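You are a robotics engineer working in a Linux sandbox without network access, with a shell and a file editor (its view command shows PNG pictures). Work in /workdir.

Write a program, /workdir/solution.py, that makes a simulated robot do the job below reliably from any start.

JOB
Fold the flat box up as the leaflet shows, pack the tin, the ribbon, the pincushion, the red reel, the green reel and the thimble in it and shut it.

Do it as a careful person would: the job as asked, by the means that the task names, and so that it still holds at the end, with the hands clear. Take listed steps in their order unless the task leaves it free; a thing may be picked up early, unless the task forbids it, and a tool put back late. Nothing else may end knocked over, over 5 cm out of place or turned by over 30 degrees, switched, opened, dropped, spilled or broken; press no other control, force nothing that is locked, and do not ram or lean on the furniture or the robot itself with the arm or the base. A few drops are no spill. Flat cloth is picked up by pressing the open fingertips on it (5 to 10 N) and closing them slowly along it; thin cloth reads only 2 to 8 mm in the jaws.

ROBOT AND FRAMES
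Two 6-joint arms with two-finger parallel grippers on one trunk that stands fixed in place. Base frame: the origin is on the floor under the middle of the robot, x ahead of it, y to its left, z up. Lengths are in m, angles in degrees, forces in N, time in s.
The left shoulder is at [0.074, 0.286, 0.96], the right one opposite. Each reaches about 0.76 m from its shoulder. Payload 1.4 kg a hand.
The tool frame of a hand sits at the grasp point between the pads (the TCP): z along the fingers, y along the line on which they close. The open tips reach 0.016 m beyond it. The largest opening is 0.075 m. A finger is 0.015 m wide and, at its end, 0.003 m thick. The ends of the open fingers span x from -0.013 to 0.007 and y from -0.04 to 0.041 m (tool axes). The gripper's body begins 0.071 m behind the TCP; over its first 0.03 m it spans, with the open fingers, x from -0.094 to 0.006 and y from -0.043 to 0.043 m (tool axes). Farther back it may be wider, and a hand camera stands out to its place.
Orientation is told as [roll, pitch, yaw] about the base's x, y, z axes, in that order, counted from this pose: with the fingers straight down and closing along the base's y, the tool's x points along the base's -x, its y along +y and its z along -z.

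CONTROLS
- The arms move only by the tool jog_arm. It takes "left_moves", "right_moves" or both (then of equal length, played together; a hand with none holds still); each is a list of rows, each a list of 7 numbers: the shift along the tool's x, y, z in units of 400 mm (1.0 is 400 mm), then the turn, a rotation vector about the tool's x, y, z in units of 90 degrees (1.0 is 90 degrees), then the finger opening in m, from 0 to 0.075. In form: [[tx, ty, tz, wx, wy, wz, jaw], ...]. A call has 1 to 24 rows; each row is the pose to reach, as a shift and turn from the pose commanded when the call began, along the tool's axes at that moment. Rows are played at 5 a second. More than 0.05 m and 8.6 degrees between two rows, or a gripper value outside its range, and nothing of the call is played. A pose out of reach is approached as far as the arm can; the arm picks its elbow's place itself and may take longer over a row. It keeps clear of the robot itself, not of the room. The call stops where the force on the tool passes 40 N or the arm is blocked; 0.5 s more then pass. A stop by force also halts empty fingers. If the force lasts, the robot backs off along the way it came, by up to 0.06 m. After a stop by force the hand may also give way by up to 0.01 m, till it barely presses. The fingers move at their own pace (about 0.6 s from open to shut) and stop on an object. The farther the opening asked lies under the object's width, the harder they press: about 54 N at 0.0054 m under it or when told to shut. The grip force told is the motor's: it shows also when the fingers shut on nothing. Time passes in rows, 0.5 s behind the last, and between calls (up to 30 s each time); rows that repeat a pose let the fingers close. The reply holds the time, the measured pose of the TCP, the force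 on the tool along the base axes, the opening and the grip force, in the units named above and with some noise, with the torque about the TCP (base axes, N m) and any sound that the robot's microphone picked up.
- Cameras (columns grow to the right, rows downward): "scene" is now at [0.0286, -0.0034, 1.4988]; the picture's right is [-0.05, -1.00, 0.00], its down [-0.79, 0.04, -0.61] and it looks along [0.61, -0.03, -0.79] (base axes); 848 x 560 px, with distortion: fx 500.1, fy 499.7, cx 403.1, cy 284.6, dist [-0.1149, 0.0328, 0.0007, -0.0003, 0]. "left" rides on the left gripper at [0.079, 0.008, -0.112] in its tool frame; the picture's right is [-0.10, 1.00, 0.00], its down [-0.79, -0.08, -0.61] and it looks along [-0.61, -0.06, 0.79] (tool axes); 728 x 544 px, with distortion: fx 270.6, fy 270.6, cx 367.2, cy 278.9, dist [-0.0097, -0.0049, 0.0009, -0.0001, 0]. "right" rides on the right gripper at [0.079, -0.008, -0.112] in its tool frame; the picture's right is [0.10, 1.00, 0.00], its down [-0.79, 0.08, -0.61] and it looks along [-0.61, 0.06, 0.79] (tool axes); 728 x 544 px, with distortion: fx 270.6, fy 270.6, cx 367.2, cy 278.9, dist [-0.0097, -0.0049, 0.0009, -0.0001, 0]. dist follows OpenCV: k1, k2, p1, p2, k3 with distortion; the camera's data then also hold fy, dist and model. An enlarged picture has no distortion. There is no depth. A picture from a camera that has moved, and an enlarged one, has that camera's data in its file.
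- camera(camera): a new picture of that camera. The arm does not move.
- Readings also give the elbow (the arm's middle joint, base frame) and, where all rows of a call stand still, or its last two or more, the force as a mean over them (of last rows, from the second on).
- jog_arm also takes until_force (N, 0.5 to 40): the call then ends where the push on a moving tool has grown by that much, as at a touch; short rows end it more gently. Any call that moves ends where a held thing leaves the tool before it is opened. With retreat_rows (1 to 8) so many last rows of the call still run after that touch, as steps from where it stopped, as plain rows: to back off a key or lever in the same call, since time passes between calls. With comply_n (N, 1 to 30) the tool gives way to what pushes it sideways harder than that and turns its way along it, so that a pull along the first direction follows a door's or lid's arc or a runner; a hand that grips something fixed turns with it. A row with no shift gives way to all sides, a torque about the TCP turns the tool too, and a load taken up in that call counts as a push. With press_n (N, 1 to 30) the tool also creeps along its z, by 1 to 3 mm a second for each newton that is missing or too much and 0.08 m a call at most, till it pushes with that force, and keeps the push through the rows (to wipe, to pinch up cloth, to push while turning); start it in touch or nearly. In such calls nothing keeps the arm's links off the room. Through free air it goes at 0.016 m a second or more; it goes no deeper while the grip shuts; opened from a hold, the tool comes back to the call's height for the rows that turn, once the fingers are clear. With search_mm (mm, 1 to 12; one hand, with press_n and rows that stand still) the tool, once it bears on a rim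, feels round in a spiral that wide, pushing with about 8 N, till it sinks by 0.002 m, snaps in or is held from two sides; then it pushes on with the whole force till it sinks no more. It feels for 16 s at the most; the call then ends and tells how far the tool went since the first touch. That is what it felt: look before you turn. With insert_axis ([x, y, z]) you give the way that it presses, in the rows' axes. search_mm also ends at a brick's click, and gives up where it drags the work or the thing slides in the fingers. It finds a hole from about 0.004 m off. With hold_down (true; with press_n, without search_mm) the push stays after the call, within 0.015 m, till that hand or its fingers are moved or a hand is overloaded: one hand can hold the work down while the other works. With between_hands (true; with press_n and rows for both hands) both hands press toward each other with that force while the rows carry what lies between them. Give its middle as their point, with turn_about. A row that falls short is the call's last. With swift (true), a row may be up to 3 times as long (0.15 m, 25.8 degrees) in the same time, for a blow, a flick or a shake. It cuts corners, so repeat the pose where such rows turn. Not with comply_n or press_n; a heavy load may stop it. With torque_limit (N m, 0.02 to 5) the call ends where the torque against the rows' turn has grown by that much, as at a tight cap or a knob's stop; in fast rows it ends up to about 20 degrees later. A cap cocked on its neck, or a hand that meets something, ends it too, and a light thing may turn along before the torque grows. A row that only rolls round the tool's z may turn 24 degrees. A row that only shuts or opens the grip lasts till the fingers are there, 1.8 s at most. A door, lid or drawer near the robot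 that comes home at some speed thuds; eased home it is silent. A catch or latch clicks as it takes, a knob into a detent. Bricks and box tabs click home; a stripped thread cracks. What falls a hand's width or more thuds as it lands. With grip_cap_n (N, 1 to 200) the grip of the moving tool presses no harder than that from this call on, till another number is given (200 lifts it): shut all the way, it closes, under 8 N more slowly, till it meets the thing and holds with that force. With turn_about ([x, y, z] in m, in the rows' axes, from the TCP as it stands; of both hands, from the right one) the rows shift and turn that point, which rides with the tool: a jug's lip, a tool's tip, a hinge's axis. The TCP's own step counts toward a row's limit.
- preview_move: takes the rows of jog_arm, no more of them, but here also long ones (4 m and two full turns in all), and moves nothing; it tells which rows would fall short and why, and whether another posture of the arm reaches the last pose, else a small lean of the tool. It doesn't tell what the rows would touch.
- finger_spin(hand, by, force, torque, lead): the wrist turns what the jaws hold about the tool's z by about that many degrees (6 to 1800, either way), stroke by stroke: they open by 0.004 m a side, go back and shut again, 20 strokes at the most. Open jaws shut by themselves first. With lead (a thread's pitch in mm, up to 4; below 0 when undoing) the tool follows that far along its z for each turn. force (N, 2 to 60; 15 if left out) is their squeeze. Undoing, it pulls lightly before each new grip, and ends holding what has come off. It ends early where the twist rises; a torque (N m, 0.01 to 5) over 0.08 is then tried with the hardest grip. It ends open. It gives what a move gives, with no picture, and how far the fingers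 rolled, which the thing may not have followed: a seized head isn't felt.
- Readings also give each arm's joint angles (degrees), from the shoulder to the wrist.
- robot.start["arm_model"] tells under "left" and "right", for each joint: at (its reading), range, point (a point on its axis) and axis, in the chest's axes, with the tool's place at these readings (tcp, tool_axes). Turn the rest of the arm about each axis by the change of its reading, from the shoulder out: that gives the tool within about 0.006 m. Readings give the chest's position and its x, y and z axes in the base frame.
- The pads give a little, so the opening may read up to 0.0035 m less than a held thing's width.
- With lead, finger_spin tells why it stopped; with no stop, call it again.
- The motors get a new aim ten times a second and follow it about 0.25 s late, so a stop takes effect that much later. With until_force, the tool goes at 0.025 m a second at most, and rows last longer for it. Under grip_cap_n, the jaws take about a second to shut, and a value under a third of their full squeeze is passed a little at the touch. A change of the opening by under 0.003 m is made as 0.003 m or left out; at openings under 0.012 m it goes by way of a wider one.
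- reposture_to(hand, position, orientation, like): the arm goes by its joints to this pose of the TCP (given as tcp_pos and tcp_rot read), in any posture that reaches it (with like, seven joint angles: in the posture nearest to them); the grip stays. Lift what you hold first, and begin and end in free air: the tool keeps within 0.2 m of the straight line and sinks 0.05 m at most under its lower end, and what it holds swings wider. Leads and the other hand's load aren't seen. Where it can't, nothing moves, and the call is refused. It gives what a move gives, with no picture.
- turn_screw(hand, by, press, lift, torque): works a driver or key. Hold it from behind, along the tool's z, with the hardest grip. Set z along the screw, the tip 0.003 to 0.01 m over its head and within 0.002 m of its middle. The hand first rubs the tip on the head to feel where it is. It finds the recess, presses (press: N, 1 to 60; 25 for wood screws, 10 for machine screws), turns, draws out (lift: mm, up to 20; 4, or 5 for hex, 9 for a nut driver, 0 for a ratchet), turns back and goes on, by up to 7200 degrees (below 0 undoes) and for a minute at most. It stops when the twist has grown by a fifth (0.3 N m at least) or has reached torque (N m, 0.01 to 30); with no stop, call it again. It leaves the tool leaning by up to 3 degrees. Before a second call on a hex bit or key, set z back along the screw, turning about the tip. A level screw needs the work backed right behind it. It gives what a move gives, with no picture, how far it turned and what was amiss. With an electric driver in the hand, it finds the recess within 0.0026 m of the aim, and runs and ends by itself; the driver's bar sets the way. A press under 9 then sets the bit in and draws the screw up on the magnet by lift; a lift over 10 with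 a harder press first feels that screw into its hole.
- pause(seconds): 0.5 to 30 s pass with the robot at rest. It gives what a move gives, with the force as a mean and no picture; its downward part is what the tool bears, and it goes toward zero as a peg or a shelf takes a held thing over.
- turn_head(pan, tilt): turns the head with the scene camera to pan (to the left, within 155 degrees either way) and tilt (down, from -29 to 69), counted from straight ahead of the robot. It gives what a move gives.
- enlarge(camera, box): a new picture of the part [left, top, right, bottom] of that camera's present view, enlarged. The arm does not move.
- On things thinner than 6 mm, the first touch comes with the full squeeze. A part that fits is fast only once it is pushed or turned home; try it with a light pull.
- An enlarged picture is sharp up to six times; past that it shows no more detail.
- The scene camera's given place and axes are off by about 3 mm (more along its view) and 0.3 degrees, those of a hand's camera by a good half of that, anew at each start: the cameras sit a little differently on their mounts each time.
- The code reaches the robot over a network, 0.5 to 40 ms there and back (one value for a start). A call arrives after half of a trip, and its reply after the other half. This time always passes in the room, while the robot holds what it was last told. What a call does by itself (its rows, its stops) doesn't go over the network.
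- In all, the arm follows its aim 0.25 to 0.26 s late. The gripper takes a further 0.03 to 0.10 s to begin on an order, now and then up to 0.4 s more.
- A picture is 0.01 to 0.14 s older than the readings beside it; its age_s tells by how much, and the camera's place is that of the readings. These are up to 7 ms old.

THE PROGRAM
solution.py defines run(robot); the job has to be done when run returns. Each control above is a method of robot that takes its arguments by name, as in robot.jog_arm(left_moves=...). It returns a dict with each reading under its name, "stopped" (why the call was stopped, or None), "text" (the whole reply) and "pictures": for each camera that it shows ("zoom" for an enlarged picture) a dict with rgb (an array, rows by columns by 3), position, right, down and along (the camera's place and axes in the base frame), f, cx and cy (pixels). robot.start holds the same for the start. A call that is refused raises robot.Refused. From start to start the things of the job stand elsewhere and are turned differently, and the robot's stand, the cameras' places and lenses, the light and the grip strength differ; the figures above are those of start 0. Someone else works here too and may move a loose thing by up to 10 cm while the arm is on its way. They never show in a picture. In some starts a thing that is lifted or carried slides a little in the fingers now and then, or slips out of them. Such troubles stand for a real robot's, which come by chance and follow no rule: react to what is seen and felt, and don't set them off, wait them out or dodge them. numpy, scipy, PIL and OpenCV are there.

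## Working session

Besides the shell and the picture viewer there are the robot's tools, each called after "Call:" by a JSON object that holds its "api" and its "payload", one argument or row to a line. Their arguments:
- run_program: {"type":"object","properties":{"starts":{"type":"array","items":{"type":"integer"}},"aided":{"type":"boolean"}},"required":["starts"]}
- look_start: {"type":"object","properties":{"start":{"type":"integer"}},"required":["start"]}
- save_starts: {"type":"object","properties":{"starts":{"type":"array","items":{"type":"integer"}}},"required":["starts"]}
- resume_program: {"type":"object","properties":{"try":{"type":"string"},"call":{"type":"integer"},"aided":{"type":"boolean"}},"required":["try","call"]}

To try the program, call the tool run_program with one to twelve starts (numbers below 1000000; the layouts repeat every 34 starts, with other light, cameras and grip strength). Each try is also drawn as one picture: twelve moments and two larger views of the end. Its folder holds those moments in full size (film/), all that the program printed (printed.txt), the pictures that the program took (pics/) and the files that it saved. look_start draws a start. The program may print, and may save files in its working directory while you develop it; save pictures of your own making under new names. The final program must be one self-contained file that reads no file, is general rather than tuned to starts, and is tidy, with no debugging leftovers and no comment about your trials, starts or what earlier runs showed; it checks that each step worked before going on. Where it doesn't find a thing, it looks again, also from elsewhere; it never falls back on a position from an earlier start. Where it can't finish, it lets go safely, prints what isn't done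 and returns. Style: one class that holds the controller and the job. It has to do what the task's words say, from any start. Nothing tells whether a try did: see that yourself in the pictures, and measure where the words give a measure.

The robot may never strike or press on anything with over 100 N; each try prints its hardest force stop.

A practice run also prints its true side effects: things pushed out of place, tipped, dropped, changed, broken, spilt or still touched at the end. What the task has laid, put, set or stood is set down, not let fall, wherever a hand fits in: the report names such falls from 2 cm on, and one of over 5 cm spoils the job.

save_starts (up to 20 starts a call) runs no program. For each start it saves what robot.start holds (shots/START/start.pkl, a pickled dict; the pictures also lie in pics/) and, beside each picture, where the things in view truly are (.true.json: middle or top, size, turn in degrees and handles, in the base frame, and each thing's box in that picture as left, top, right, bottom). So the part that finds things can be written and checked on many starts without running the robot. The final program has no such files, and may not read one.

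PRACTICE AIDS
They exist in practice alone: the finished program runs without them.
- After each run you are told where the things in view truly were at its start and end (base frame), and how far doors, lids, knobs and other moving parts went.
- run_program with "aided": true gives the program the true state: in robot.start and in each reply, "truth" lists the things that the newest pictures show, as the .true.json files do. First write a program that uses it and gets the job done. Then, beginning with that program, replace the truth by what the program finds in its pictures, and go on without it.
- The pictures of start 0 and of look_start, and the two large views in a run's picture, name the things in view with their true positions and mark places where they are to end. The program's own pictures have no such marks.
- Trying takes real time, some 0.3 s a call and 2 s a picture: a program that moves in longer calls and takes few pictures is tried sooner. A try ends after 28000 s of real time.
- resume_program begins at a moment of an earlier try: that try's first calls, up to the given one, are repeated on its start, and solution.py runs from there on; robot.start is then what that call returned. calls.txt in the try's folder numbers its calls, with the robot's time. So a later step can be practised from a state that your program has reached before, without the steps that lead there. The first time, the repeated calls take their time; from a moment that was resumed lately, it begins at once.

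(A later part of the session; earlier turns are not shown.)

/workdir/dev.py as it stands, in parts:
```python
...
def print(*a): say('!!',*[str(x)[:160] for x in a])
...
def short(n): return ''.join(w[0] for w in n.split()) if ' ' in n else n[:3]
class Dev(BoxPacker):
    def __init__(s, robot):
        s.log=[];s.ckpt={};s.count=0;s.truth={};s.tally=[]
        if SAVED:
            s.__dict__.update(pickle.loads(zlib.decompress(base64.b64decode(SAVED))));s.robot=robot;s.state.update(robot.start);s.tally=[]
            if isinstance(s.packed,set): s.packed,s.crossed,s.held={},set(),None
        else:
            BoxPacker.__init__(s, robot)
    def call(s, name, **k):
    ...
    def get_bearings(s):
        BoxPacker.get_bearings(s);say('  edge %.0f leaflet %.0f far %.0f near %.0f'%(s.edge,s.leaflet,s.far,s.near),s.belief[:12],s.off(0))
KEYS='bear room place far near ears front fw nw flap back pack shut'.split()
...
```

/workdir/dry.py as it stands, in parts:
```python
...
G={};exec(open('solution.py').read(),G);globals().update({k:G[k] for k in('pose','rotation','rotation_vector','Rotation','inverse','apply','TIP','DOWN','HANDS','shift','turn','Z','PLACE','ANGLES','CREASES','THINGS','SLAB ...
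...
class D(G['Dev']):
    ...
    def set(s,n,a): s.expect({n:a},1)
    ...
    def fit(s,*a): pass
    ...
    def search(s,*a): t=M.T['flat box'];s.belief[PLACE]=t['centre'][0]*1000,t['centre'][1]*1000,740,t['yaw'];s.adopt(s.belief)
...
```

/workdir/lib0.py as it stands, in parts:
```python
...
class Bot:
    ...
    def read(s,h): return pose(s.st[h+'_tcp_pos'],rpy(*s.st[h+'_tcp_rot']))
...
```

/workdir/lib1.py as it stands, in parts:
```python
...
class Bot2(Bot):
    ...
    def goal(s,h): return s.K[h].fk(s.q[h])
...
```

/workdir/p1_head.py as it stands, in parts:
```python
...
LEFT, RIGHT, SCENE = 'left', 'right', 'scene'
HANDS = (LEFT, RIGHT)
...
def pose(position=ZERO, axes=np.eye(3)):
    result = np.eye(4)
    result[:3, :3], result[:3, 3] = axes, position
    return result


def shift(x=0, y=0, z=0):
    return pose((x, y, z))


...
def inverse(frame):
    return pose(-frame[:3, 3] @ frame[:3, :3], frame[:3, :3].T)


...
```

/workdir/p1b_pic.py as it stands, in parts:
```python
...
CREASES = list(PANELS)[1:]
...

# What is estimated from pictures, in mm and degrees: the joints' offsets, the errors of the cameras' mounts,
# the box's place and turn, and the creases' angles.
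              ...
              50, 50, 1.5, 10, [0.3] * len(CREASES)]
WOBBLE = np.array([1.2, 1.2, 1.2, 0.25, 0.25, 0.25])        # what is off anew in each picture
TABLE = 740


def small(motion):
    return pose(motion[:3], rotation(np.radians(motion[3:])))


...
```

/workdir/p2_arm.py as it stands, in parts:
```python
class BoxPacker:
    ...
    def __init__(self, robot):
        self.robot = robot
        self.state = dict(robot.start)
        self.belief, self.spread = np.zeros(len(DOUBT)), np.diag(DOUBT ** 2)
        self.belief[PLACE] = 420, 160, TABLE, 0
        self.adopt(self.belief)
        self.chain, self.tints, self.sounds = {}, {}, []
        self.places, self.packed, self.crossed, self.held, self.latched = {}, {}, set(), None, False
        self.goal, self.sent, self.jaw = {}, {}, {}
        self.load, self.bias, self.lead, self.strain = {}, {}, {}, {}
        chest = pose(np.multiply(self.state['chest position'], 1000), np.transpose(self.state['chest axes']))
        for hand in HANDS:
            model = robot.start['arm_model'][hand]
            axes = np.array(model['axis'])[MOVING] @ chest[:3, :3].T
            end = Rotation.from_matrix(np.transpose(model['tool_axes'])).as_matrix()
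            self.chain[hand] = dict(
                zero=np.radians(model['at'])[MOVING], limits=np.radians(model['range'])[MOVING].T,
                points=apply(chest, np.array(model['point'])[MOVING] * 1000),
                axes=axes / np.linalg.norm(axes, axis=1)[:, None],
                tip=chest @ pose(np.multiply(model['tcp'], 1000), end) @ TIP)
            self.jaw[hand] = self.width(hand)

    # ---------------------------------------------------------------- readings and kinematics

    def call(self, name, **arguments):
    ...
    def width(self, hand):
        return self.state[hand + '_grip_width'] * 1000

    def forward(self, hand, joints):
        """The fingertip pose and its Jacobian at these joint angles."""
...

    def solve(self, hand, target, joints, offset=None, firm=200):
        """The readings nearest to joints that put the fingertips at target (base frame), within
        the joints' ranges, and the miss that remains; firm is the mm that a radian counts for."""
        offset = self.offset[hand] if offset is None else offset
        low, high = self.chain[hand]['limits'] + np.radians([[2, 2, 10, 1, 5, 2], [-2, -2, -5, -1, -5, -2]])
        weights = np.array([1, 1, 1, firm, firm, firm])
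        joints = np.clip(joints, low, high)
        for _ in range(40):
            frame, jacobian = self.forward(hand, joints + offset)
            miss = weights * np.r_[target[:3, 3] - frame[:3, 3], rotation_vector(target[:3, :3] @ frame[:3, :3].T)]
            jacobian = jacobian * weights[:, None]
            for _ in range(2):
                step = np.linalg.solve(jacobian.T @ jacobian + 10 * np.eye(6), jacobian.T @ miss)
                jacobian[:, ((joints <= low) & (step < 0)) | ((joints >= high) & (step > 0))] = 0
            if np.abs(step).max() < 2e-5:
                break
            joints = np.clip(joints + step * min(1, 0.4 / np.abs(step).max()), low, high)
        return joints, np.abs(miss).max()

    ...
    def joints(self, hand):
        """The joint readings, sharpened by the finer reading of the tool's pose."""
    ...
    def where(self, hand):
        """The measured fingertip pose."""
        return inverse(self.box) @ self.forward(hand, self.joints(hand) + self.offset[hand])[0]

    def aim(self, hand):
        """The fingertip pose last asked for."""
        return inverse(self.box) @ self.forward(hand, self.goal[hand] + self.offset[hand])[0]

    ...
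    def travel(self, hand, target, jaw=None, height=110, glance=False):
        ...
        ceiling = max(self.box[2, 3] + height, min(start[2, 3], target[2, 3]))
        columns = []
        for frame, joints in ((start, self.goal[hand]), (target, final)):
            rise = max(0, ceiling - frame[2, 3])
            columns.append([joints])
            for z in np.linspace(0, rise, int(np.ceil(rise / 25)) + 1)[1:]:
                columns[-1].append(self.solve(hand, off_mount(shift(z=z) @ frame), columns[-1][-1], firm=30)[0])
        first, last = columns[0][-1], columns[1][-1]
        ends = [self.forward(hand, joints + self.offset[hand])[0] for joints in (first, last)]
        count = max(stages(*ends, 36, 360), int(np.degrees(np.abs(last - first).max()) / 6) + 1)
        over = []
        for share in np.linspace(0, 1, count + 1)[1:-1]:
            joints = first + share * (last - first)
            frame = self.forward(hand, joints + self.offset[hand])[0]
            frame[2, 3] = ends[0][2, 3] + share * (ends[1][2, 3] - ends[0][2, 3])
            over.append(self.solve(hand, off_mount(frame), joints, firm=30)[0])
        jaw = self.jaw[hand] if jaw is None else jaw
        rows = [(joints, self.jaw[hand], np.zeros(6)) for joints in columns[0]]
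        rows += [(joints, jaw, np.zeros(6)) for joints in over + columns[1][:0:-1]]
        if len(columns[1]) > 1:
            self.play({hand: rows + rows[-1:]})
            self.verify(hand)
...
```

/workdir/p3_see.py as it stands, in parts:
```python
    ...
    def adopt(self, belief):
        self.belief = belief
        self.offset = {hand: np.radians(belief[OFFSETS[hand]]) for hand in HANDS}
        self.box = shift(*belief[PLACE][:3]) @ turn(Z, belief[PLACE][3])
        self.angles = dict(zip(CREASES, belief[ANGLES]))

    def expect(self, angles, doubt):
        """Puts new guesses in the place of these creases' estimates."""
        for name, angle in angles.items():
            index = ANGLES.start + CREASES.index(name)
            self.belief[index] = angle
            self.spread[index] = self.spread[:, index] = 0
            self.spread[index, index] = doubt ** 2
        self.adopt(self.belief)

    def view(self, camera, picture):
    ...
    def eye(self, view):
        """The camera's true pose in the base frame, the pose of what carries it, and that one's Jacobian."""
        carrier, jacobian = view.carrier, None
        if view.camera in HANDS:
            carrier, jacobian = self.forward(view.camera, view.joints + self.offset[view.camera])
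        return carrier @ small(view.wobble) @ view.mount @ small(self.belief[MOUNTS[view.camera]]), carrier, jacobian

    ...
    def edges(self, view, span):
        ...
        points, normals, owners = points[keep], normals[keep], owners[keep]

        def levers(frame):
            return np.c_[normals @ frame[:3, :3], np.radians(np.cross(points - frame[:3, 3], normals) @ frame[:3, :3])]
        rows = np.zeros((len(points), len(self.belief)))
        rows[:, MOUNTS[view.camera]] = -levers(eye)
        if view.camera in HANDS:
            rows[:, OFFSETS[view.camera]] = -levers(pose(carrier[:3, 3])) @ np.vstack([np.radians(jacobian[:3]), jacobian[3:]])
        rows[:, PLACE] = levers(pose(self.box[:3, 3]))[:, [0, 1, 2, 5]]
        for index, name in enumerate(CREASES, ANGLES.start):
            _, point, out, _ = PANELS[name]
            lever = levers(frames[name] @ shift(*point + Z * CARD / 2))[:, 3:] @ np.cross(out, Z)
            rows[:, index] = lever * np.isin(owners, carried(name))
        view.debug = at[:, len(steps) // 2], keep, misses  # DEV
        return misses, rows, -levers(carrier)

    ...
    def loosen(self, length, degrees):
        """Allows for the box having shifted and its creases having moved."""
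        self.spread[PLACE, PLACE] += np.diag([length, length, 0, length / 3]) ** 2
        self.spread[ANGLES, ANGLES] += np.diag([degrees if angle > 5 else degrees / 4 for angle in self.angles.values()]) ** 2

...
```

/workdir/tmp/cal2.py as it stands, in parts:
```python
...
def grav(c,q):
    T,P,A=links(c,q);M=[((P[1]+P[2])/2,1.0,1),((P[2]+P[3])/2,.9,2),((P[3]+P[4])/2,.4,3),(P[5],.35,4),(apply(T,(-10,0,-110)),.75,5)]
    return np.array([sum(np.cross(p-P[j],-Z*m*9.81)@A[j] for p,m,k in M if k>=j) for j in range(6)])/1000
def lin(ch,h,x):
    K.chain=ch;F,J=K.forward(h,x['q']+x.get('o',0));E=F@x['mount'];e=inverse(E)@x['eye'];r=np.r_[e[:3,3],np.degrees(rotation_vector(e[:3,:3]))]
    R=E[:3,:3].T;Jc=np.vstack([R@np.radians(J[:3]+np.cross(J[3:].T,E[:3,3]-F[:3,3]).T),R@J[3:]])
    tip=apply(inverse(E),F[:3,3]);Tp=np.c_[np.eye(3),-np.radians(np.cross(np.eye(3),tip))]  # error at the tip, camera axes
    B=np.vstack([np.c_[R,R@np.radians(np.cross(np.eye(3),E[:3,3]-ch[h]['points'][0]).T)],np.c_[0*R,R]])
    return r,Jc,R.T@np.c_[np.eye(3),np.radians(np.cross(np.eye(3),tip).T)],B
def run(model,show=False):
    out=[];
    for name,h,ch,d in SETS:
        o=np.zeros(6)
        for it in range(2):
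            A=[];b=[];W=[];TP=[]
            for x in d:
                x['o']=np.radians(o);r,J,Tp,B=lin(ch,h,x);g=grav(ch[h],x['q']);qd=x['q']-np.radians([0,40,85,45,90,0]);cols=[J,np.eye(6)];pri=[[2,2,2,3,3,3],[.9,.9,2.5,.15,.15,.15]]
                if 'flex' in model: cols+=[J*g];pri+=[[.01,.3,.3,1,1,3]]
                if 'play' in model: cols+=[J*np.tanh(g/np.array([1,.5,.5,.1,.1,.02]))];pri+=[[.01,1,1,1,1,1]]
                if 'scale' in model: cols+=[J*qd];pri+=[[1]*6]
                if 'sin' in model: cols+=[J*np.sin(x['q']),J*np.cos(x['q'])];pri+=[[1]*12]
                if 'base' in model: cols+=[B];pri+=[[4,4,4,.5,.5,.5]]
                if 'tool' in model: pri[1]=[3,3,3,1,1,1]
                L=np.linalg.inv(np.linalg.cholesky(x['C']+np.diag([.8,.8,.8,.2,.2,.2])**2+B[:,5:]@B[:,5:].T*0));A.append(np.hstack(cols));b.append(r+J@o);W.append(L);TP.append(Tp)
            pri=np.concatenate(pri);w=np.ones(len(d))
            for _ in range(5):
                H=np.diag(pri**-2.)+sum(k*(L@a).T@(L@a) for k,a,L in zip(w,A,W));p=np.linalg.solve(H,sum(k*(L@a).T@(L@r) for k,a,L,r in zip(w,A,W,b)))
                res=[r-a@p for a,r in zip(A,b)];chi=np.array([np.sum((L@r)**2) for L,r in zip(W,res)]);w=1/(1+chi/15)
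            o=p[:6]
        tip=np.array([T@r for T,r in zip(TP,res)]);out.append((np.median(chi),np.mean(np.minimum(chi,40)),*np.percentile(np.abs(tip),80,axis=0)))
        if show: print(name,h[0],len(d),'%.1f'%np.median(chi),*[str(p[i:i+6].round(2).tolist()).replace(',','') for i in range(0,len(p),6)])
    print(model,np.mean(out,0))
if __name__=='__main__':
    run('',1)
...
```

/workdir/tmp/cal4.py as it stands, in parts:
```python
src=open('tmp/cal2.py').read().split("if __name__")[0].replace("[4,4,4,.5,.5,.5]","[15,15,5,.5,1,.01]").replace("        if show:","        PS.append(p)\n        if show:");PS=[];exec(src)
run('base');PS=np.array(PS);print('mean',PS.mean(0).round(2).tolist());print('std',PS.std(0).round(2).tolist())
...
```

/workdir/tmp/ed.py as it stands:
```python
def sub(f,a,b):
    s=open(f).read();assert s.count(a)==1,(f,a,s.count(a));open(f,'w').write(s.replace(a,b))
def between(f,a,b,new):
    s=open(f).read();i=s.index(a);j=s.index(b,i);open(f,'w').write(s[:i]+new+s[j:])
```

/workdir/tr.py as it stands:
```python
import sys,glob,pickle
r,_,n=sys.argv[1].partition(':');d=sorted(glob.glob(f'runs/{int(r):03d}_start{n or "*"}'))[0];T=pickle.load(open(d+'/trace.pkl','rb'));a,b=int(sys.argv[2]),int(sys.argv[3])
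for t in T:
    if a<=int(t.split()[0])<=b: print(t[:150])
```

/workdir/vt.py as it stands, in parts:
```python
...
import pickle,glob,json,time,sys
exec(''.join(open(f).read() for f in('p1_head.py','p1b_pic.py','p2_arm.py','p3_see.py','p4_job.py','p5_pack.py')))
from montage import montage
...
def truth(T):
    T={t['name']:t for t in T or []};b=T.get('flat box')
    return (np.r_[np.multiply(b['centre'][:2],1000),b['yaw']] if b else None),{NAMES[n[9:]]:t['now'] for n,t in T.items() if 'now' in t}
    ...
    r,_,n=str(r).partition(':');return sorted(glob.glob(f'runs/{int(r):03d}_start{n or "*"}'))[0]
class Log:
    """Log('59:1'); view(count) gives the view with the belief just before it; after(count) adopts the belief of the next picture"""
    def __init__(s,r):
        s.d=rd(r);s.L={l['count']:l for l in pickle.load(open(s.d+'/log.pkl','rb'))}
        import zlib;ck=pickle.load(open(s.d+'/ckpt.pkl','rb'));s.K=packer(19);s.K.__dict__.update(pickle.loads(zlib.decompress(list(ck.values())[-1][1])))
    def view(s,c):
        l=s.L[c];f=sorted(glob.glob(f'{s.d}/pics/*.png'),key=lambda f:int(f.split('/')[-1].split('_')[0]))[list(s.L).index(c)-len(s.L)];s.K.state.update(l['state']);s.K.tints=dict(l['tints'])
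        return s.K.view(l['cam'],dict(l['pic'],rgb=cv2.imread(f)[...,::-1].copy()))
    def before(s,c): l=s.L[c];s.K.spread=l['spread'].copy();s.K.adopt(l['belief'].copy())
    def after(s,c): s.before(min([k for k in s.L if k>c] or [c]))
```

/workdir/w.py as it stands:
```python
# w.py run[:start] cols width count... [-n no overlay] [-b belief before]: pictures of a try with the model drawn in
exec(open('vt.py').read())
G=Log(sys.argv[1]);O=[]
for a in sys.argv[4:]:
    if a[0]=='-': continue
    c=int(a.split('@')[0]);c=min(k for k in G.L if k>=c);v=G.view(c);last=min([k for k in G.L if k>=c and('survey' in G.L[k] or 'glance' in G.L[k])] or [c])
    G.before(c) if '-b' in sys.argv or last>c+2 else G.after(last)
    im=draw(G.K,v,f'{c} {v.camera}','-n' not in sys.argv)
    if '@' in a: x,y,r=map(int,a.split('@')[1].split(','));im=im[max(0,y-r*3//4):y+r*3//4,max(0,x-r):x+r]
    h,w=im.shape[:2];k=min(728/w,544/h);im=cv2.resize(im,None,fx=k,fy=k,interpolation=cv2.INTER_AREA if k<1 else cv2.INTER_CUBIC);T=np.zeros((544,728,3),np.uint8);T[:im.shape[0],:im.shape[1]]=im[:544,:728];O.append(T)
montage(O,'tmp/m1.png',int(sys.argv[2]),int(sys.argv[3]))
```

```bash
cd /workdir && mkdir -p bak && cp p*.py dev.py bak/ && grep -n "offset" p2_arm.py p3_see.py p4_job.py p5_pack.py dev.py dry.py | cut -c1-170 && cat > tmp/e1.py <<'E'
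exec(open('tmp/ed.py').read())
between('p1b_pic.py',"# What is estimated from pictures","WOBBLE =",'''# What is estimated from pictures, in mm and degrees: the errors of the cameras' mounts, the joints' offsets,
# the errors of the arms' stands, the box's place and turn, and the creases' angles.
MOUNTS = {LEFT: slice(0, 6), RIGHT: slice(6, 12), SCENE: slice(12, 18)}
OFFSETS = {LEFT: slice(18, 24), RIGHT: slice(24, 30)}
STANDS = {LEFT: slice(30, 36), RIGHT: slice(36, 42)}
PLACE, ANGLES = slice(42, 46), slice(46, 46 + len(CREASES))
TABLE = 740
GUESS = np.r_[[0] * 18, [0, 0.7, 0.7, 0, 0, 0] * 2, [0, 0, 0, 0, -0.9, 0] * 2, 420, 160, TABLE, 0, [0] * len(CREASES)]
DOUBT = np.r_[[0.9, 0.9, 2.5, 0.15, 0.15, 0.15] * 2, 3, 3, 6, 0.3, 0.3, 0.3, [0.5, 0.5, 0.7, 3, 2, 3] * 2,
              [99, 99, 99, 0.25, 0.4, 0.1] * 2, 50, 50, 0.7, 10, [0.3] * len(CREASES)]
''')
sub('p1b_pic.py',"# what is off anew in each picture\nTABLE = 740\n","# what is off anew in each picture\n")
sub('p2_arm.py','''        self.belief, self.spread = np.zeros(len(DOUBT)), np.diag(DOUBT ** 2)
        self.belief[PLACE] = 420, 160, TABLE, 0
        self.adopt(self.belief)
''','''        self.spread = np.diag(DOUBT ** 2)
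        self.adopt(GUESS.copy())
''')
sub('p2_arm.py',"            self.jaw[hand] = self.width(hand)\n\n    # ---","            self.jaw[hand] = self.width(hand)\n            self.trust(hand)\n\n    # ---")
sub('p2_arm.py','''    def solve(self, hand, target, joints, offset=None, firm=200):''','''    def actual(self, hand, joints):
        """As forward, for joint readings and with what is known of the arm's errors."""
        frame, jacobian = self.forward(hand, joints + self.offset[hand])
        return self.stand[hand] @ frame, jacobian

    def solve(self, hand, target, joints, firm=200):''')
sub('p2_arm.py',"        offset = self.offset[hand] if offset is None else offset\n","")
sub('p2_arm.py',"self.forward(hand, joints + offset)","self.actual(hand, joints)")
sub('p2_arm.py',"self.forward(hand, self.joints(hand) + self.offset[hand])[0]","self.actual(hand, self.joints(hand))[0]")
sub('p2_arm.py',"self.forward(hand, self.goal[hand] + self.offset[hand])[0]","self.actual(hand, self.goal[hand])[0]")
sub('p2_arm.py',"ends = [self.forward(hand, joints + self.offset[hand])[0]","ends = [self.actual(hand, joints)[0]")
sub('p2_arm.py',"            frame = self.forward(hand, joints + self.offset[hand])[0]","            frame = self.actual(hand, joints)[0]")
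sub('p3_see.py',"        self.box = shift(*belief","        self.stand = {hand: small(belief[STANDS[hand]]) for hand in HANDS}\n        self.box = shift(*belief")
sub('p3_see.py',"self.forward(view.camera, view.joints + self.offset[view.camera])","self.actual(view.camera, view.joints)")
sub('p3_see.py',"        rows[:, PLACE] = levers","            rows[:, STANDS[view.camera]] = -levers(pose())\n        rows[:, PLACE] = levers")
sub('p3_see.py','''    def expect(self, angles, doubt):''','''    def trust(self, hand):
        """Takes into account that an arm's errors leave its fingertips within some millimetres of their reading
        when they point straight down ahead of the shoulder."""
        frame, jacobian = self.forward(hand, np.radians([0, 35, 85, 50, 90, 0]))
        rows = np.zeros((3, len(self.belief)))
        rows[:, OFFSETS[hand]] = np.radians(jacobian[:3])
        rows[:, STANDS[hand]] = np.c_[np.eye(3), np.radians(np.cross(frame[:3, 3], np.eye(3)))]
        gain = self.spread @ rows.T @ np.linalg.inv(rows @ self.spread @ rows.T + 2.2 ** 2 * np.eye(3))
        self.spread -= gain @ rows @ self.spread
        self.adopt(self.belief - gain @ rows @ self.belief)

    def expect(self, angles, doubt):''')
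# old logs and checkpoints
conv='''
def conv(b,S):
    if len(b)==len(DOUBT): return b.copy(),S.copy()
    i=np.r_[18:30,0:18,42:len(DOUBT)];B=np.zeros(len(DOUBT));B[i]=b;C=np.eye(len(DOUBT))*1e-4;C[np.ix_(i,i)]=S;return B,C
'''
sub('dev.py',"class Dev(BoxPacker):",conv[1:]+"class Dev(BoxPacker):")
sub('dev.py',"            if isinstance(s.packed,set): s.packed,s.crossed,s.held={},set(),None\n","            b,s.spread=conv(s.belief,s.spread);s.adopt(b)\n")
sub('dev.py',"s.belief[:12],s.off(0)","s.belief[12:30],s.off(0)")
sub('vt.py',"class Log:",conv[1:]+"class Log:")
sub('vt.py',"s.K.spread=l['spread'].copy();s.K.adopt(l['belief'].copy())","b,s.K.spread=conv(l['belief'],l['spread']);s.K.adopt(b)")
sub('vt.py',"zlib.decompress(list(ck.values())[-1][1])))","zlib.decompress(list(ck.values())[-1][1])));s.before(min(s.L))")
E
python3 tmp/e1.py && cat > tmp/replay.py <<'E'
exec(open('vt.py').read())
O=dict(a.split('=') for a in sys.argv[2:]);G=Log(sys.argv[1]);K=G.K;cs=list(G.L);hv=[c for c in cs if G.L[c]['cam'] in HANDS][:8];V={c:G.view(c) for c in cs if c<int(O.get('upto',760))}
post=lambda c:conv(*[G.L[min([k for k in cs if k>c] or [c])][x] for x in('belief','spread')])[0]
def off(c):
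    for k in(c,c-1,c-2):
        T=truth(G.L[k]['truth'])[0] if k in G.L else None
        if T is not None: return (K.belief[PLACE][[0,1,3]]-T+180)%360-180
    return np.full(3,np.nan)
K.spread=np.diag(DOUBT**2);K.adopt(GUESS.copy());[K.trust(h) for h in HANDS]
K.belief[PLACE][[0,1,3]]=post(cs[1])[PLACE][[0,1,3]];K.adopt(K.belief);K.loosen(10,4);K.fit([V[cs[1]]]);o0=off(cs[1])
for i,c in enumerate(hv): K.fit([V[c]],(48,36,24,14,8,4,4)[2*bool(i%4):])
o1=off(cs[1]);J=[];E=[];Wb=[]
for c in V:
    l=G.L[c]
    if c<=hv[-1]: continue
    if 'survey' in l:
        p=post(c);vs=[V[k] for k in range(c-l['survey'][0]+1,c+1)];K.belief[PLACE][[0,1,3]]=p[PLACE][[0,1,3]];K.expect(dict(zip(CREASES,p[ANGLES])),.5);K.search(vs[0],30,np.arange(-6,7,3));K.loosen(10,4);K.fit(vs);E.append(off(c))
    if 'glance' in l:
        v=V[c];w=lambda:(inverse(K.box)@K.actual(v.camera,v.joints)[0])[:3,3]
        a=w();K.loosen(2,1);K.spread[OFFSETS[v.camera],OFFSETS[v.camera]]+=np.eye(6)*float(O.get('q',0))**2;K.fit([v],(8,4,4));J.append(w()-a);Wb.append(v.wobble[:3])
J=np.array(J);print(sys.argv[1],'scene',o0,'gauge',o1,'later',np.nanmean(E,0),'glance rms',np.sqrt((J**2).mean(0)),'max',np.abs(J).max(0),'wob',np.sqrt(np.mean(np.square(Wb),0)),'z %.1f'%K.belief[PLACE][2],K.belief[MOUNTS[SCENE]])
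E
(for r in 64:14 64:3 64:4; do python3 tmp/replay.py $r; done) & (for r in 64:34 60:19 ; do python3 tmp/replay.py $r; done); wait
```

```text
p2_arm.py:54:    def solve(self, hand, target, joints, offset=None, firm=200):
p2_arm.py:57:        offset = self.offset[hand] if offset is None else offset
p2_arm.py:62:            frame, jacobian = self.forward(hand, joints + offset)
p2_arm.py:99:        return inverse(self.box) @ self.forward(hand, self.joints(hand) + self.offset[hand])[0]
p2_arm.py:103:        return inverse(self.box) @ self.forward(hand, self.goal[hand] + self.offset[hand])[0]
p2_arm.py:250:        ends = [self.forward(hand, joints + self.offset[hand])[0] for joints in (first, last)]
p2_arm.py:255:            frame = self.forward(hand, joints + self.offset[hand])[0]
p3_see.py:7:        self.offset = {hand: np.radians(belief[OFFSETS[hand]]) for hand in HANDS}
p3_see.py:53:            carrier, jacobian = self.forward(view.camera, view.joints + self.offset[view.camera])
p3_see.py:74:        score, angle, offset = max(found, key=lambda entry: entry[0])
p3_see.py:78:        self.belief[PLACE] = *apply(self.box, np.r_[offset, 0]), yaw
64:14 scene [ 0.6  0.5 -0.1] gauge [ 1.1 -1.8 -0.4] later [ 2.1 -3.5 -4.3] glance rms [2.3 1.  0.3] max [8.  1.9 1.2] wob [0.2 0.6 0.5] z 740.1 [ 1.8  1.8 -4.8  0.4  0.2 -0. ]
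64:34 scene [ 7.2 -0.1 -0. ] gauge [ 1.3 -0.5 -0. ] later [ 1.1 -0.6  0.1] glance rms [0.9 1.1 0.2] max [2.  2.7 0.6] wob [0.4 0.3 0.3] z 740.1 [ 0.5  3.6 -0.8  0.1 -0.2  0.1]
64:3 scene [ 7.1  4.7 -0.3] gauge [ 0.8  0.6 -0.1] later [ 1.3 -0.6  0.1] glance rms [1.  1.2 0.1] max [1.9 2.7 0.4] wob [0.2 0.3 0.4] z 740.0 [ 1.6  5.9 -2.6  0.3 -0.1 -0.1]
60:19 scene [9.7 3.2 0.2] gauge [1.7 0.4 0. ] later [2.3 0.2 0.4] glance rms [0.9 1.3 0.2] max [2.6 2.5 0.6] wob [0.3 0.3 0.4] z 740.4 [ 1.4  5.  -8.2  0.4  0.2  0.1]
64:4 scene [ 6.6 -2.5  0.2] gauge [ 0.8 -1.4  0.4] later [-0.1 -0.3 -0.1] glance rms [1.5 4.1 0.3] max [ 2.8 11.2  0.8] wob [0.4 0.6 0.7] z 739.9 [-0.3  3.2 -3.   0.4 -0.2 -0.1]
```

```bash
cd /workdir && sed -i 's/K.fit(vs);E.append(off(c))/n=K.fit(vs);E.append(off(c));"v" in O and print(c,"S",n,off(c))/; s/Wb.append(v.wobble\[:3\])/Wb.append(v.wobble[:3]);"v" in O and print(c,v.camera[0],J[-1],off(c))/' tmp/replay.py && (python3 tmp/replay.py 64:14 v=1 | cut -c1-80 | paste - - > tmp/a.txt & python3 tmp/replay.py 64:4 v=1 | cut -c1-80 > tmp/b.txt; wait; cat tmp/a.txt tmp/b.txt); cut -c1-170 runs/064_start4/dev.txt | head -60
```

```text
82 S [10, 9, 10] [  5.2  10.  -41.8]	119 S [200, 170, 190] [ 1.  -1.2 -0.5]
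156 S [34, 25, 33] [  1.2 -39.9 -18.5]	189 S [264, 226, 202] [ 1.4 -0.9 -0.3]
194 r [ 0.4 -0.2 -0.1] [ 1.  -0.7 -0.2]	209 l [-8.  -1.2 -0.5] [ 8.2  0.4 -0. ]
237 S [259, 233, 200] [ 1.9 -2.1  0.2]	242 r [-0.4 -0.6  0. ] [ 1.9 -1.4  0.5]
255 l [-5.8  0.2 -0.1] [ 6.5 -2.8  0.7]	292 S [265, 236, 183] [ 2.2 -1.2 -0.3]
297 r [0.7 0.2 0.1] [ 1.6 -0.8  0. ]	312 l [ 0.2  1.8 -0. ] [ 1.4 -2.2 -0.3]
340 S [246, 258, 190] [ 2.  -2.   0.1]	345 r [ 0.1 -1.9 -0.6] [ 1.6 -0.3  0.3]
354 l [ 1.1  0.9 -1.2] [ 0.7 -1.6  0.1]	391 S [248, 234, 183] [ 2.2 -2.2  0. ]
396 r [ 0.3 -0.4  0. ] [ 2.1 -1.8 -0.1]	413 l [ 0.9 -1.1  0. ] [ 1.  -1.  -0.1]
447 S [258, 225, 183] [ 1.9 -1.3  0.1]	452 r [ 0.   0.8 -0. ] [ 2.2 -2.  -0. ]
467 l [-0.7 -1.5 -0. ] [ 3.1 -0.8  0.1]	501 S [212, 188, 191] [ 2.2 -1.3  0.3]
506 l [1.2 1.  0. ] [ 1.6 -2.6  0.2]	531 S [249, 222, 182] [ 2.1 -1.8  0.4]
536 r [0.7 0.2 0.1] [ 1.6 -2.   0.3]	551 l [ 0.8  0.2 -0.3] [ 0.8 -2.1  0.4]
587 S [267, 217, 168] [ 1.4 -1.7 -0.1]	592 r [0.1 0.5 0. ] [ 1.4 -2.1 -0.1]
607 l [-0.2  1.6 -0.1] [ 1.9 -2.4 -0.3]	639 S [220, 200, 178] [ 2.2 -1.5  0.1]
644 l [ 0.8  1.4 -0. ] [ 1.8 -3.   0.1]	665 S [252, 208, 175] [ 2.1 -1.4  0.1]
670 l [ 0.5 -0.6 -0. ] [ 1.6 -0.8  0.1]	64:14 scene [ 0.6  0.5 -0.1] gauge [ 1.1 -1.8 -0.4] later [ 2.1 -3.5 -4.3] glanc
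82 S [283, 230, 203] [-0.1 -0.3 -0.1]
117 r [2.5 3.5 0.8] [  5.1 -85.9   4.3]
130 l [-0.5  0.8  0.1] [  5.1 -85.6   3.8]
160 r [0.6 1.9 0.2] [  5.7 -89.3   2.9]
171 l [ 0.5 11.2  0.2] [ -1.  -92.   -0.9]
201 r [-0.7  2.2  0.3] [  0.7 -94.5   0.3]
214 l [ 1.3 -0.5  0. ] [  0.6 -95.8   1.2]
244 r [-1.8  0.5  0.1] [  2.  -96.9   0.9]
259 l [-1.1  4.5 -0.1] [   4.3 -102.3    1.3]
289 r [ 0.3 -0.1 -0. ] [   6.4 -104.1    0.7]
302 l [ 2.8 -0.1 -0. ] [   4.3 -105.9    1.5]
64:4 scene [ 6.6 -2.5  0.2] gauge [ 0.8 -1.4  0.4] later [-0.1 -0.3 -0.1] glance
# bear 0 t0
   restate r(-95,-388,197.7) e(-0,-0,0) w75.1 f(1,-0,-0)
  9 S (372,53,6.2) off(-6,3,1 y-0.2) c [0]
  edge 203 leaflet 535 far 350 near 390 [-0.8  0.1 -0.4 -1.  -2.2  1.8 -0.5 -0.1  0.6 -0.8 -0.1 -1.3] [-4.1  4.9  1.3 -0.2  0. ]
# room 44 t61
  47 things tin[ 2 -6] rib[ 2 -5] pin[-1 -5] red[ 1 -6] gre[ 2 -5] thi[ 1 -4]
# place 47 t63
 > placing the box 0 47
   71 dragged l(74,363,9.1) e(8,7,3) w0.0 f(-2,-6,7) r(8,-48,8.5) e(0,4,2) w0.0 f(-2,-7,8) 
  82 S (367,144,3.8) off(-3,4,2 y0.2) c [0, 0, 0]
 > placing the box 1 82
   104 dragged l(65,348,9.2) e(9,-0,3) w0.0 f(-2,-7,9) r(12,-57,9.5) e(-1,2,3) w0.0 f(-2,-7,8) 
!! placing the box: the left hand cannot reach [315. 481. 930.]
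# far 112 t123
 > folding the far side 0 112
  117 g r [-7.4 -2.4 -0.6] off(-0,1,3 y-0.0)
  130 g l [-4.8 -0.7 -0.2] off(-5,2,2 y-0.2)
   145 lift l(90,-9,49.7) e(5,-1,12) w50.0 f(9,-1,1) fs=56 box(-6,3,2 y1 t0)
!! folding the far side: the left hand cannot reach [326. 484. 929.]
 > folding the far side 1 155
  160 g r [ 0.3 -1.  -0.1] off(-5,2,3 y0.4)
  171 g l [ 4.1 -2.9  0.3] off(-1,-1,2 y-0.0)
   186 lift l(69,16,34.3) e(-16,4,-3) w50.0 f(9,-0,-4) fs=84 box(-1,0,3 y-0 t0)
!! folding the far side: the left hand cannot reach [321. 489. 929.]
 > folding the far side 2 196
  201 g r [-2.5  0.2 -0.1] off(-3,-0,3 y-0.2)
  214 g l [-1.5  2.2  0.1] off(-5,2,2 y-0.2)
   229 lift l(68,-19,32.2) e(-17,3,-6) w50.0 f(8,-1,-5) fs=80 box(-5,3,2 y1 t0)
!! folding the far side: the left hand cannot reach [325. 487. 929.]
 > folding the far side 3 239
  244 g r [-0.1 -2.2 -0.1] off(-4,1,3 y0.5)
  259 g l [-0.8 -3.1 -0.1] off(-5,-1,2 y0.1)
   274 lift l(65,26,34.2) e(-20,4,-4) w50.0 f(8,1,-4) fs=82 box(-6,1,3 y1 t0)
!! folding the far side: the left hand cannot reach [325. 492. 929.]
 > folding the far side 4 284
  289 g r [ 1.3 -0.  -0. ] off(-5,0,3 y0.3)
  302 g l [-0.7  1.1 -0. ] off(-4,1,2 y0.3)
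   315 lift l(67,6,30.9) e(-18,4,-8) w50.0 f(8,0,-4) fs=78 box(-5,2,2 y1 t0)
!! folding the far side: the left hand cannot reach [325. 491. 929.]
 > folding the far side 5 325
FAILED folding the far side
```

```bash
cd /workdir && cat > tmp/cal5.py <<'E'
src=open('tmp/cal2.py').read().split("if __name__")[0].replace("[4,4,4,.5,.5,.5]","[15,15,5,.5,1,.01]").replace("        if show:","        RS.append((name,h,ch,d,res,tip))\n        if show:");RS=[];exec(src)
run('base')
for name,h,ch,d,res,tip in RS:
    for x,r,t in zip(d,res,tip):
        if np.abs(t).max()>3.2:
            _,J,_,_=lin(ch,h,x);W=np.linalg.inv(x['C']+np.diag([.8,.8,.8,.2,.2,.2])**2);dq=np.linalg.solve(J.T@W@J+np.diag(np.array([.2,.3,.3,2,2,2.])**-2),J.T@W@r)
            print(name,h[0],x['c'],x['kind'],x['n'],'tip',t,'q',np.degrees(x['q']).round(),'dq',dq,'g',grav(ch[h],x['q'])[3:].round(2).tolist())
E
python3 tmp/cal5.py | cut -c1-190; python3 w.py 64:14 2 700 209 255
```

```text
base [3.3 5.3 1.5 1.1 0.9]
60_19 r 39 c 50 tip [ -16.4 -107.    13.3] q [  50.   31.  102.   14.   67. -101.] dq [-0.4 -1.6 -0.3  2.6 -0.5  1.4] g [0.97, 0.03, 0.14]
60_19 r 236 g 144 tip [ 1.2 -3.3 -0. ] q [44. 63. 48. 30. 58.  7.] dq [-0.2 -0.1 -0.   0.6  0.2 -0.5] g [0.78, 0.28, -0.11]
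60_3 r 39 c 139 tip [ 3.4 -1.9  0.4] q [  50.   31.  102.   14.   67. -101.] dq [-0.1  0.  -0.1  0.1  0.2 -0.2] g [0.97, 0.04, 0.14]
64_14 l 118 s 65 tip [-31.3   8.7  -2.5] q [ -33.   19.   90.   76.   66. -112.] dq [-0.8 -0.9  0.   0.8  0.9  1.4] g [0.01, 0.07, 0.02]
64_14 l 209 g 126 tip [-7.7 -3.4 -1.2] q [ 15.  53.  59.  67.  89. -72.] dq [ 0.2  0.2  0.3  0.7 -0.9  0.1] g [0.03, -0.21, 0.0]
64_14 l 255 g 107 tip [-6.5 -2.3 -0.9] q [  1.  50.  65.  65.  65. -85.] dq [ 0.1  0.1  0.3  0.8 -0.2 -0.8] g [0.06, 0.06, -0.01]
64_3 l 177 s 236 tip [ 4.3 -0.5 -0.3] q [ -39.   24.   85.   85.   65. -116.] dq [ 0.3  0.2 -0.2 -0.1 -0.1 -0.5] g [-0.22, 0.08, -0.01]
64_3 l 198 g 147 tip [-0.7 -4.4 -0.4] q [ 15.  57.  53.  76.  88. -75.] dq [ 0.3  0.  -0.1  0.3 -0.2 -0.4] g [-0.17, -0.2, -0.03]
64_34 l 612 g 88 tip [ 1.5  0.7 -3.5] q [ 18.  57.  60.  65.  90. 106.] dq [-0.   0.  -0.  -0.   0.2 -0.1] g [0.12, 0.22, 0.0]
64_34 l 1141 s 91 tip [-0.6  3.9  0.1] q [-11.  13.  99.  67.  62. -88.] dq [-0.1 -0.1 -0.2  0.5  0.4  0.2] g [0.11, 0.09, 0.0]
64_34 r 362 g 120 tip [-1.4 -3.6 -0.3] q [36. 74. 34. 31. 47. 13.] dq [-0.2 -0.   0.   0.6  0.1 -0.4] g [0.78, 0.35, -0.15]
64_34 r 1305 g 54 tip [-0.8 -3.4  0.2] q [ 26.  27. 115.  23.  64. -57.] dq [-0.1  0.   0.2 -0.4  0.1  0.6] g [0.38, 0.1, -0.0]
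```

View /workdir/tmp/m1.png

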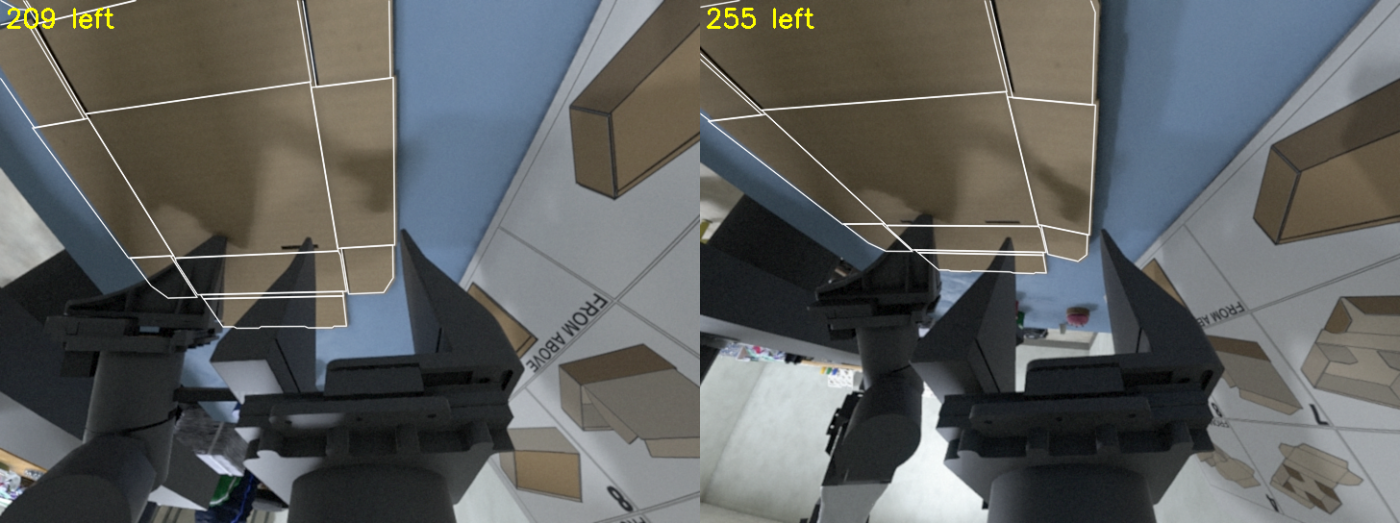

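```bash
cd /workdir && awk '/# front/,0' runs/064_start14/dev.txt | cut -c1-190 | head -22; python3 tr.py 64:14 672 700
```

```text
# front 639 t619
 > folding the front wall 0 639
 > placing the box 0 639
  644 g l [-0.2  2.7 -0.1] off(12,-11,3 y-2.7)
  665 S (395,223,-0.3) off(18,-11,3 y-2.7) c [0, 0, 0]
  670 g l [-0.1 -0.3 -0. ] off(19,-11,3 y-2.6)
   693 up r(-44,-83,80.6) e(1,8,7) w44.8 f(-5,-5,1) inn=5 top=6 fro=84 nbe=98 box(16,4,3 y6 t0)
   698 over r(-38,-73,46.2) e(7,-19,-1) w63.6 f(-3,-12,8) top=5 fro=91 nfe=102 nbe=108 box(10,24,2 y15 t0)
   711 down r(-46,-47,24.5) e(-1,12,5) w49.1 f(-4,-10,1) fro=48 box(11,129,3 y-2 t0)
   724 squeezed r(-54,-70,4.4) e(-9,-11,-7) w0.0 f(-2,-1,27) inn=1 top=1 fro=48 box(11,129,3 y-2 t0)
   735 squeezed r(-52,-68,6.4) e(-7,-9,-5) w0.0 f(-3,-5,24) inn=1 top=1 fro=48 box(11,129,3 y-2 t0)
   746 squeezed r(-55,-71,-1.2) e(-10,-12,-12) w0.0 f(-1,1,29) inn=1 top=1 fro=48 box(11,129,3 y-2 t0)
   757 squeezed r(-54,-70,4.3) e(-9,-11,-7) w0.0 f(-1,1,26) inn=1 top=1 fro=48 box(11,129,3 y-2 t0)
   768 squeezed r(-56,-74,-1.9) e(-11,-15,-13) w0.0 f(1,1,34) inn=1 top=1 fro=48 box(11,129,3 y-2 t0)
   779 squeezed r(-53,-68,6.7) e(-8,-9,-4) w0.0 f(-2,-3,22) inn=1 top=1 fro=48 box(11,129,3 y-2 t0)
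!! folding the front wall: the tabs did not click
  790 S (381,364,1.1) off(25,-12,3 y-3.1) fro=46/nan top=8/nan inn=-3/nan c [0, 0, 0]
 > folding the front wall 1 790
 > placing the box 0 790
  795 g l [-0.6  1.8  0.1] off(24,-11,3 y-2.9)
  812 S (388,232,0.3) off(19,-12,3 y-2.3) c [0, 0, 0]
  817 g l [-0.5  0.4 -0. ] off(19,-12,3 y-2.1)
672 j l(-52,65,15.8) e(-4,2,-4) w44.0 f(0,-1,1) q[ 5 25 126 18 91  3]
674 j l(-52,63,16.6) e(-4,-0,-3) w44.0 f(-1,1,1) q[ 5 25 125 19 91  3]
676 j l(-52,63,17.1) e(-4,0,-3) w44.0 f(-2,0,-2) q[ 5 25 125 19 91  3]
678 j l(-48,64,18.9) e(-0,0,-1) w44.0 f(-1,0,-2) q[ 5 25 125 19 91  3]
680 j l(-48,63,19.0) e(-0,0,-1) w2.2 f(-1,0,0) q[ 5 25 125 19 91  3]
682 j r(-48,-202,31.9) e(-3,-2,-5) w0.0 f(1,1,2) q[ 28 42 114 -1 51 41]
684 j r(-48,-201,8.9) e(-3,-1,-3) w0.0 f(-2,-0,1) q[ 28 46 114 -6 51 41]
686 j l(-41,63,48.2) e(7,-1,6) w2.0 f(-1,-0,-3) q[ 3 20 123 24 86  0]
688 j r(-43,-151,40.4) e(2,-5,-6) w0.0 f(-0,-2,-3) q[ 34 44 106  0 55 48]
690 j l(-58,61,14.9) e(-10,-3,-5) w2.2 f(1,2,10) q[ 5 26 125 20 90  3]
692 j r(-44,-83,80.6) e(1,8,7) w44.8 f(-5,-5,1) q[42 46 88 17 63 51]
695 j r(-42,-83,53.5) e(3,-13,-13) w63.6 f(-4,-9,4) q[44 51 79 27 69 52]
697 j r(-38,-73,46.2) e(7,-19,-1) w63.6 f(-3,-12,8) q[44 54 75 28 69 53]
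700 j l(-71,68,15.8) e(-23,4,-4) w2.3 f(1,3,-0) q[ 5 25 126 22 92  3]
```

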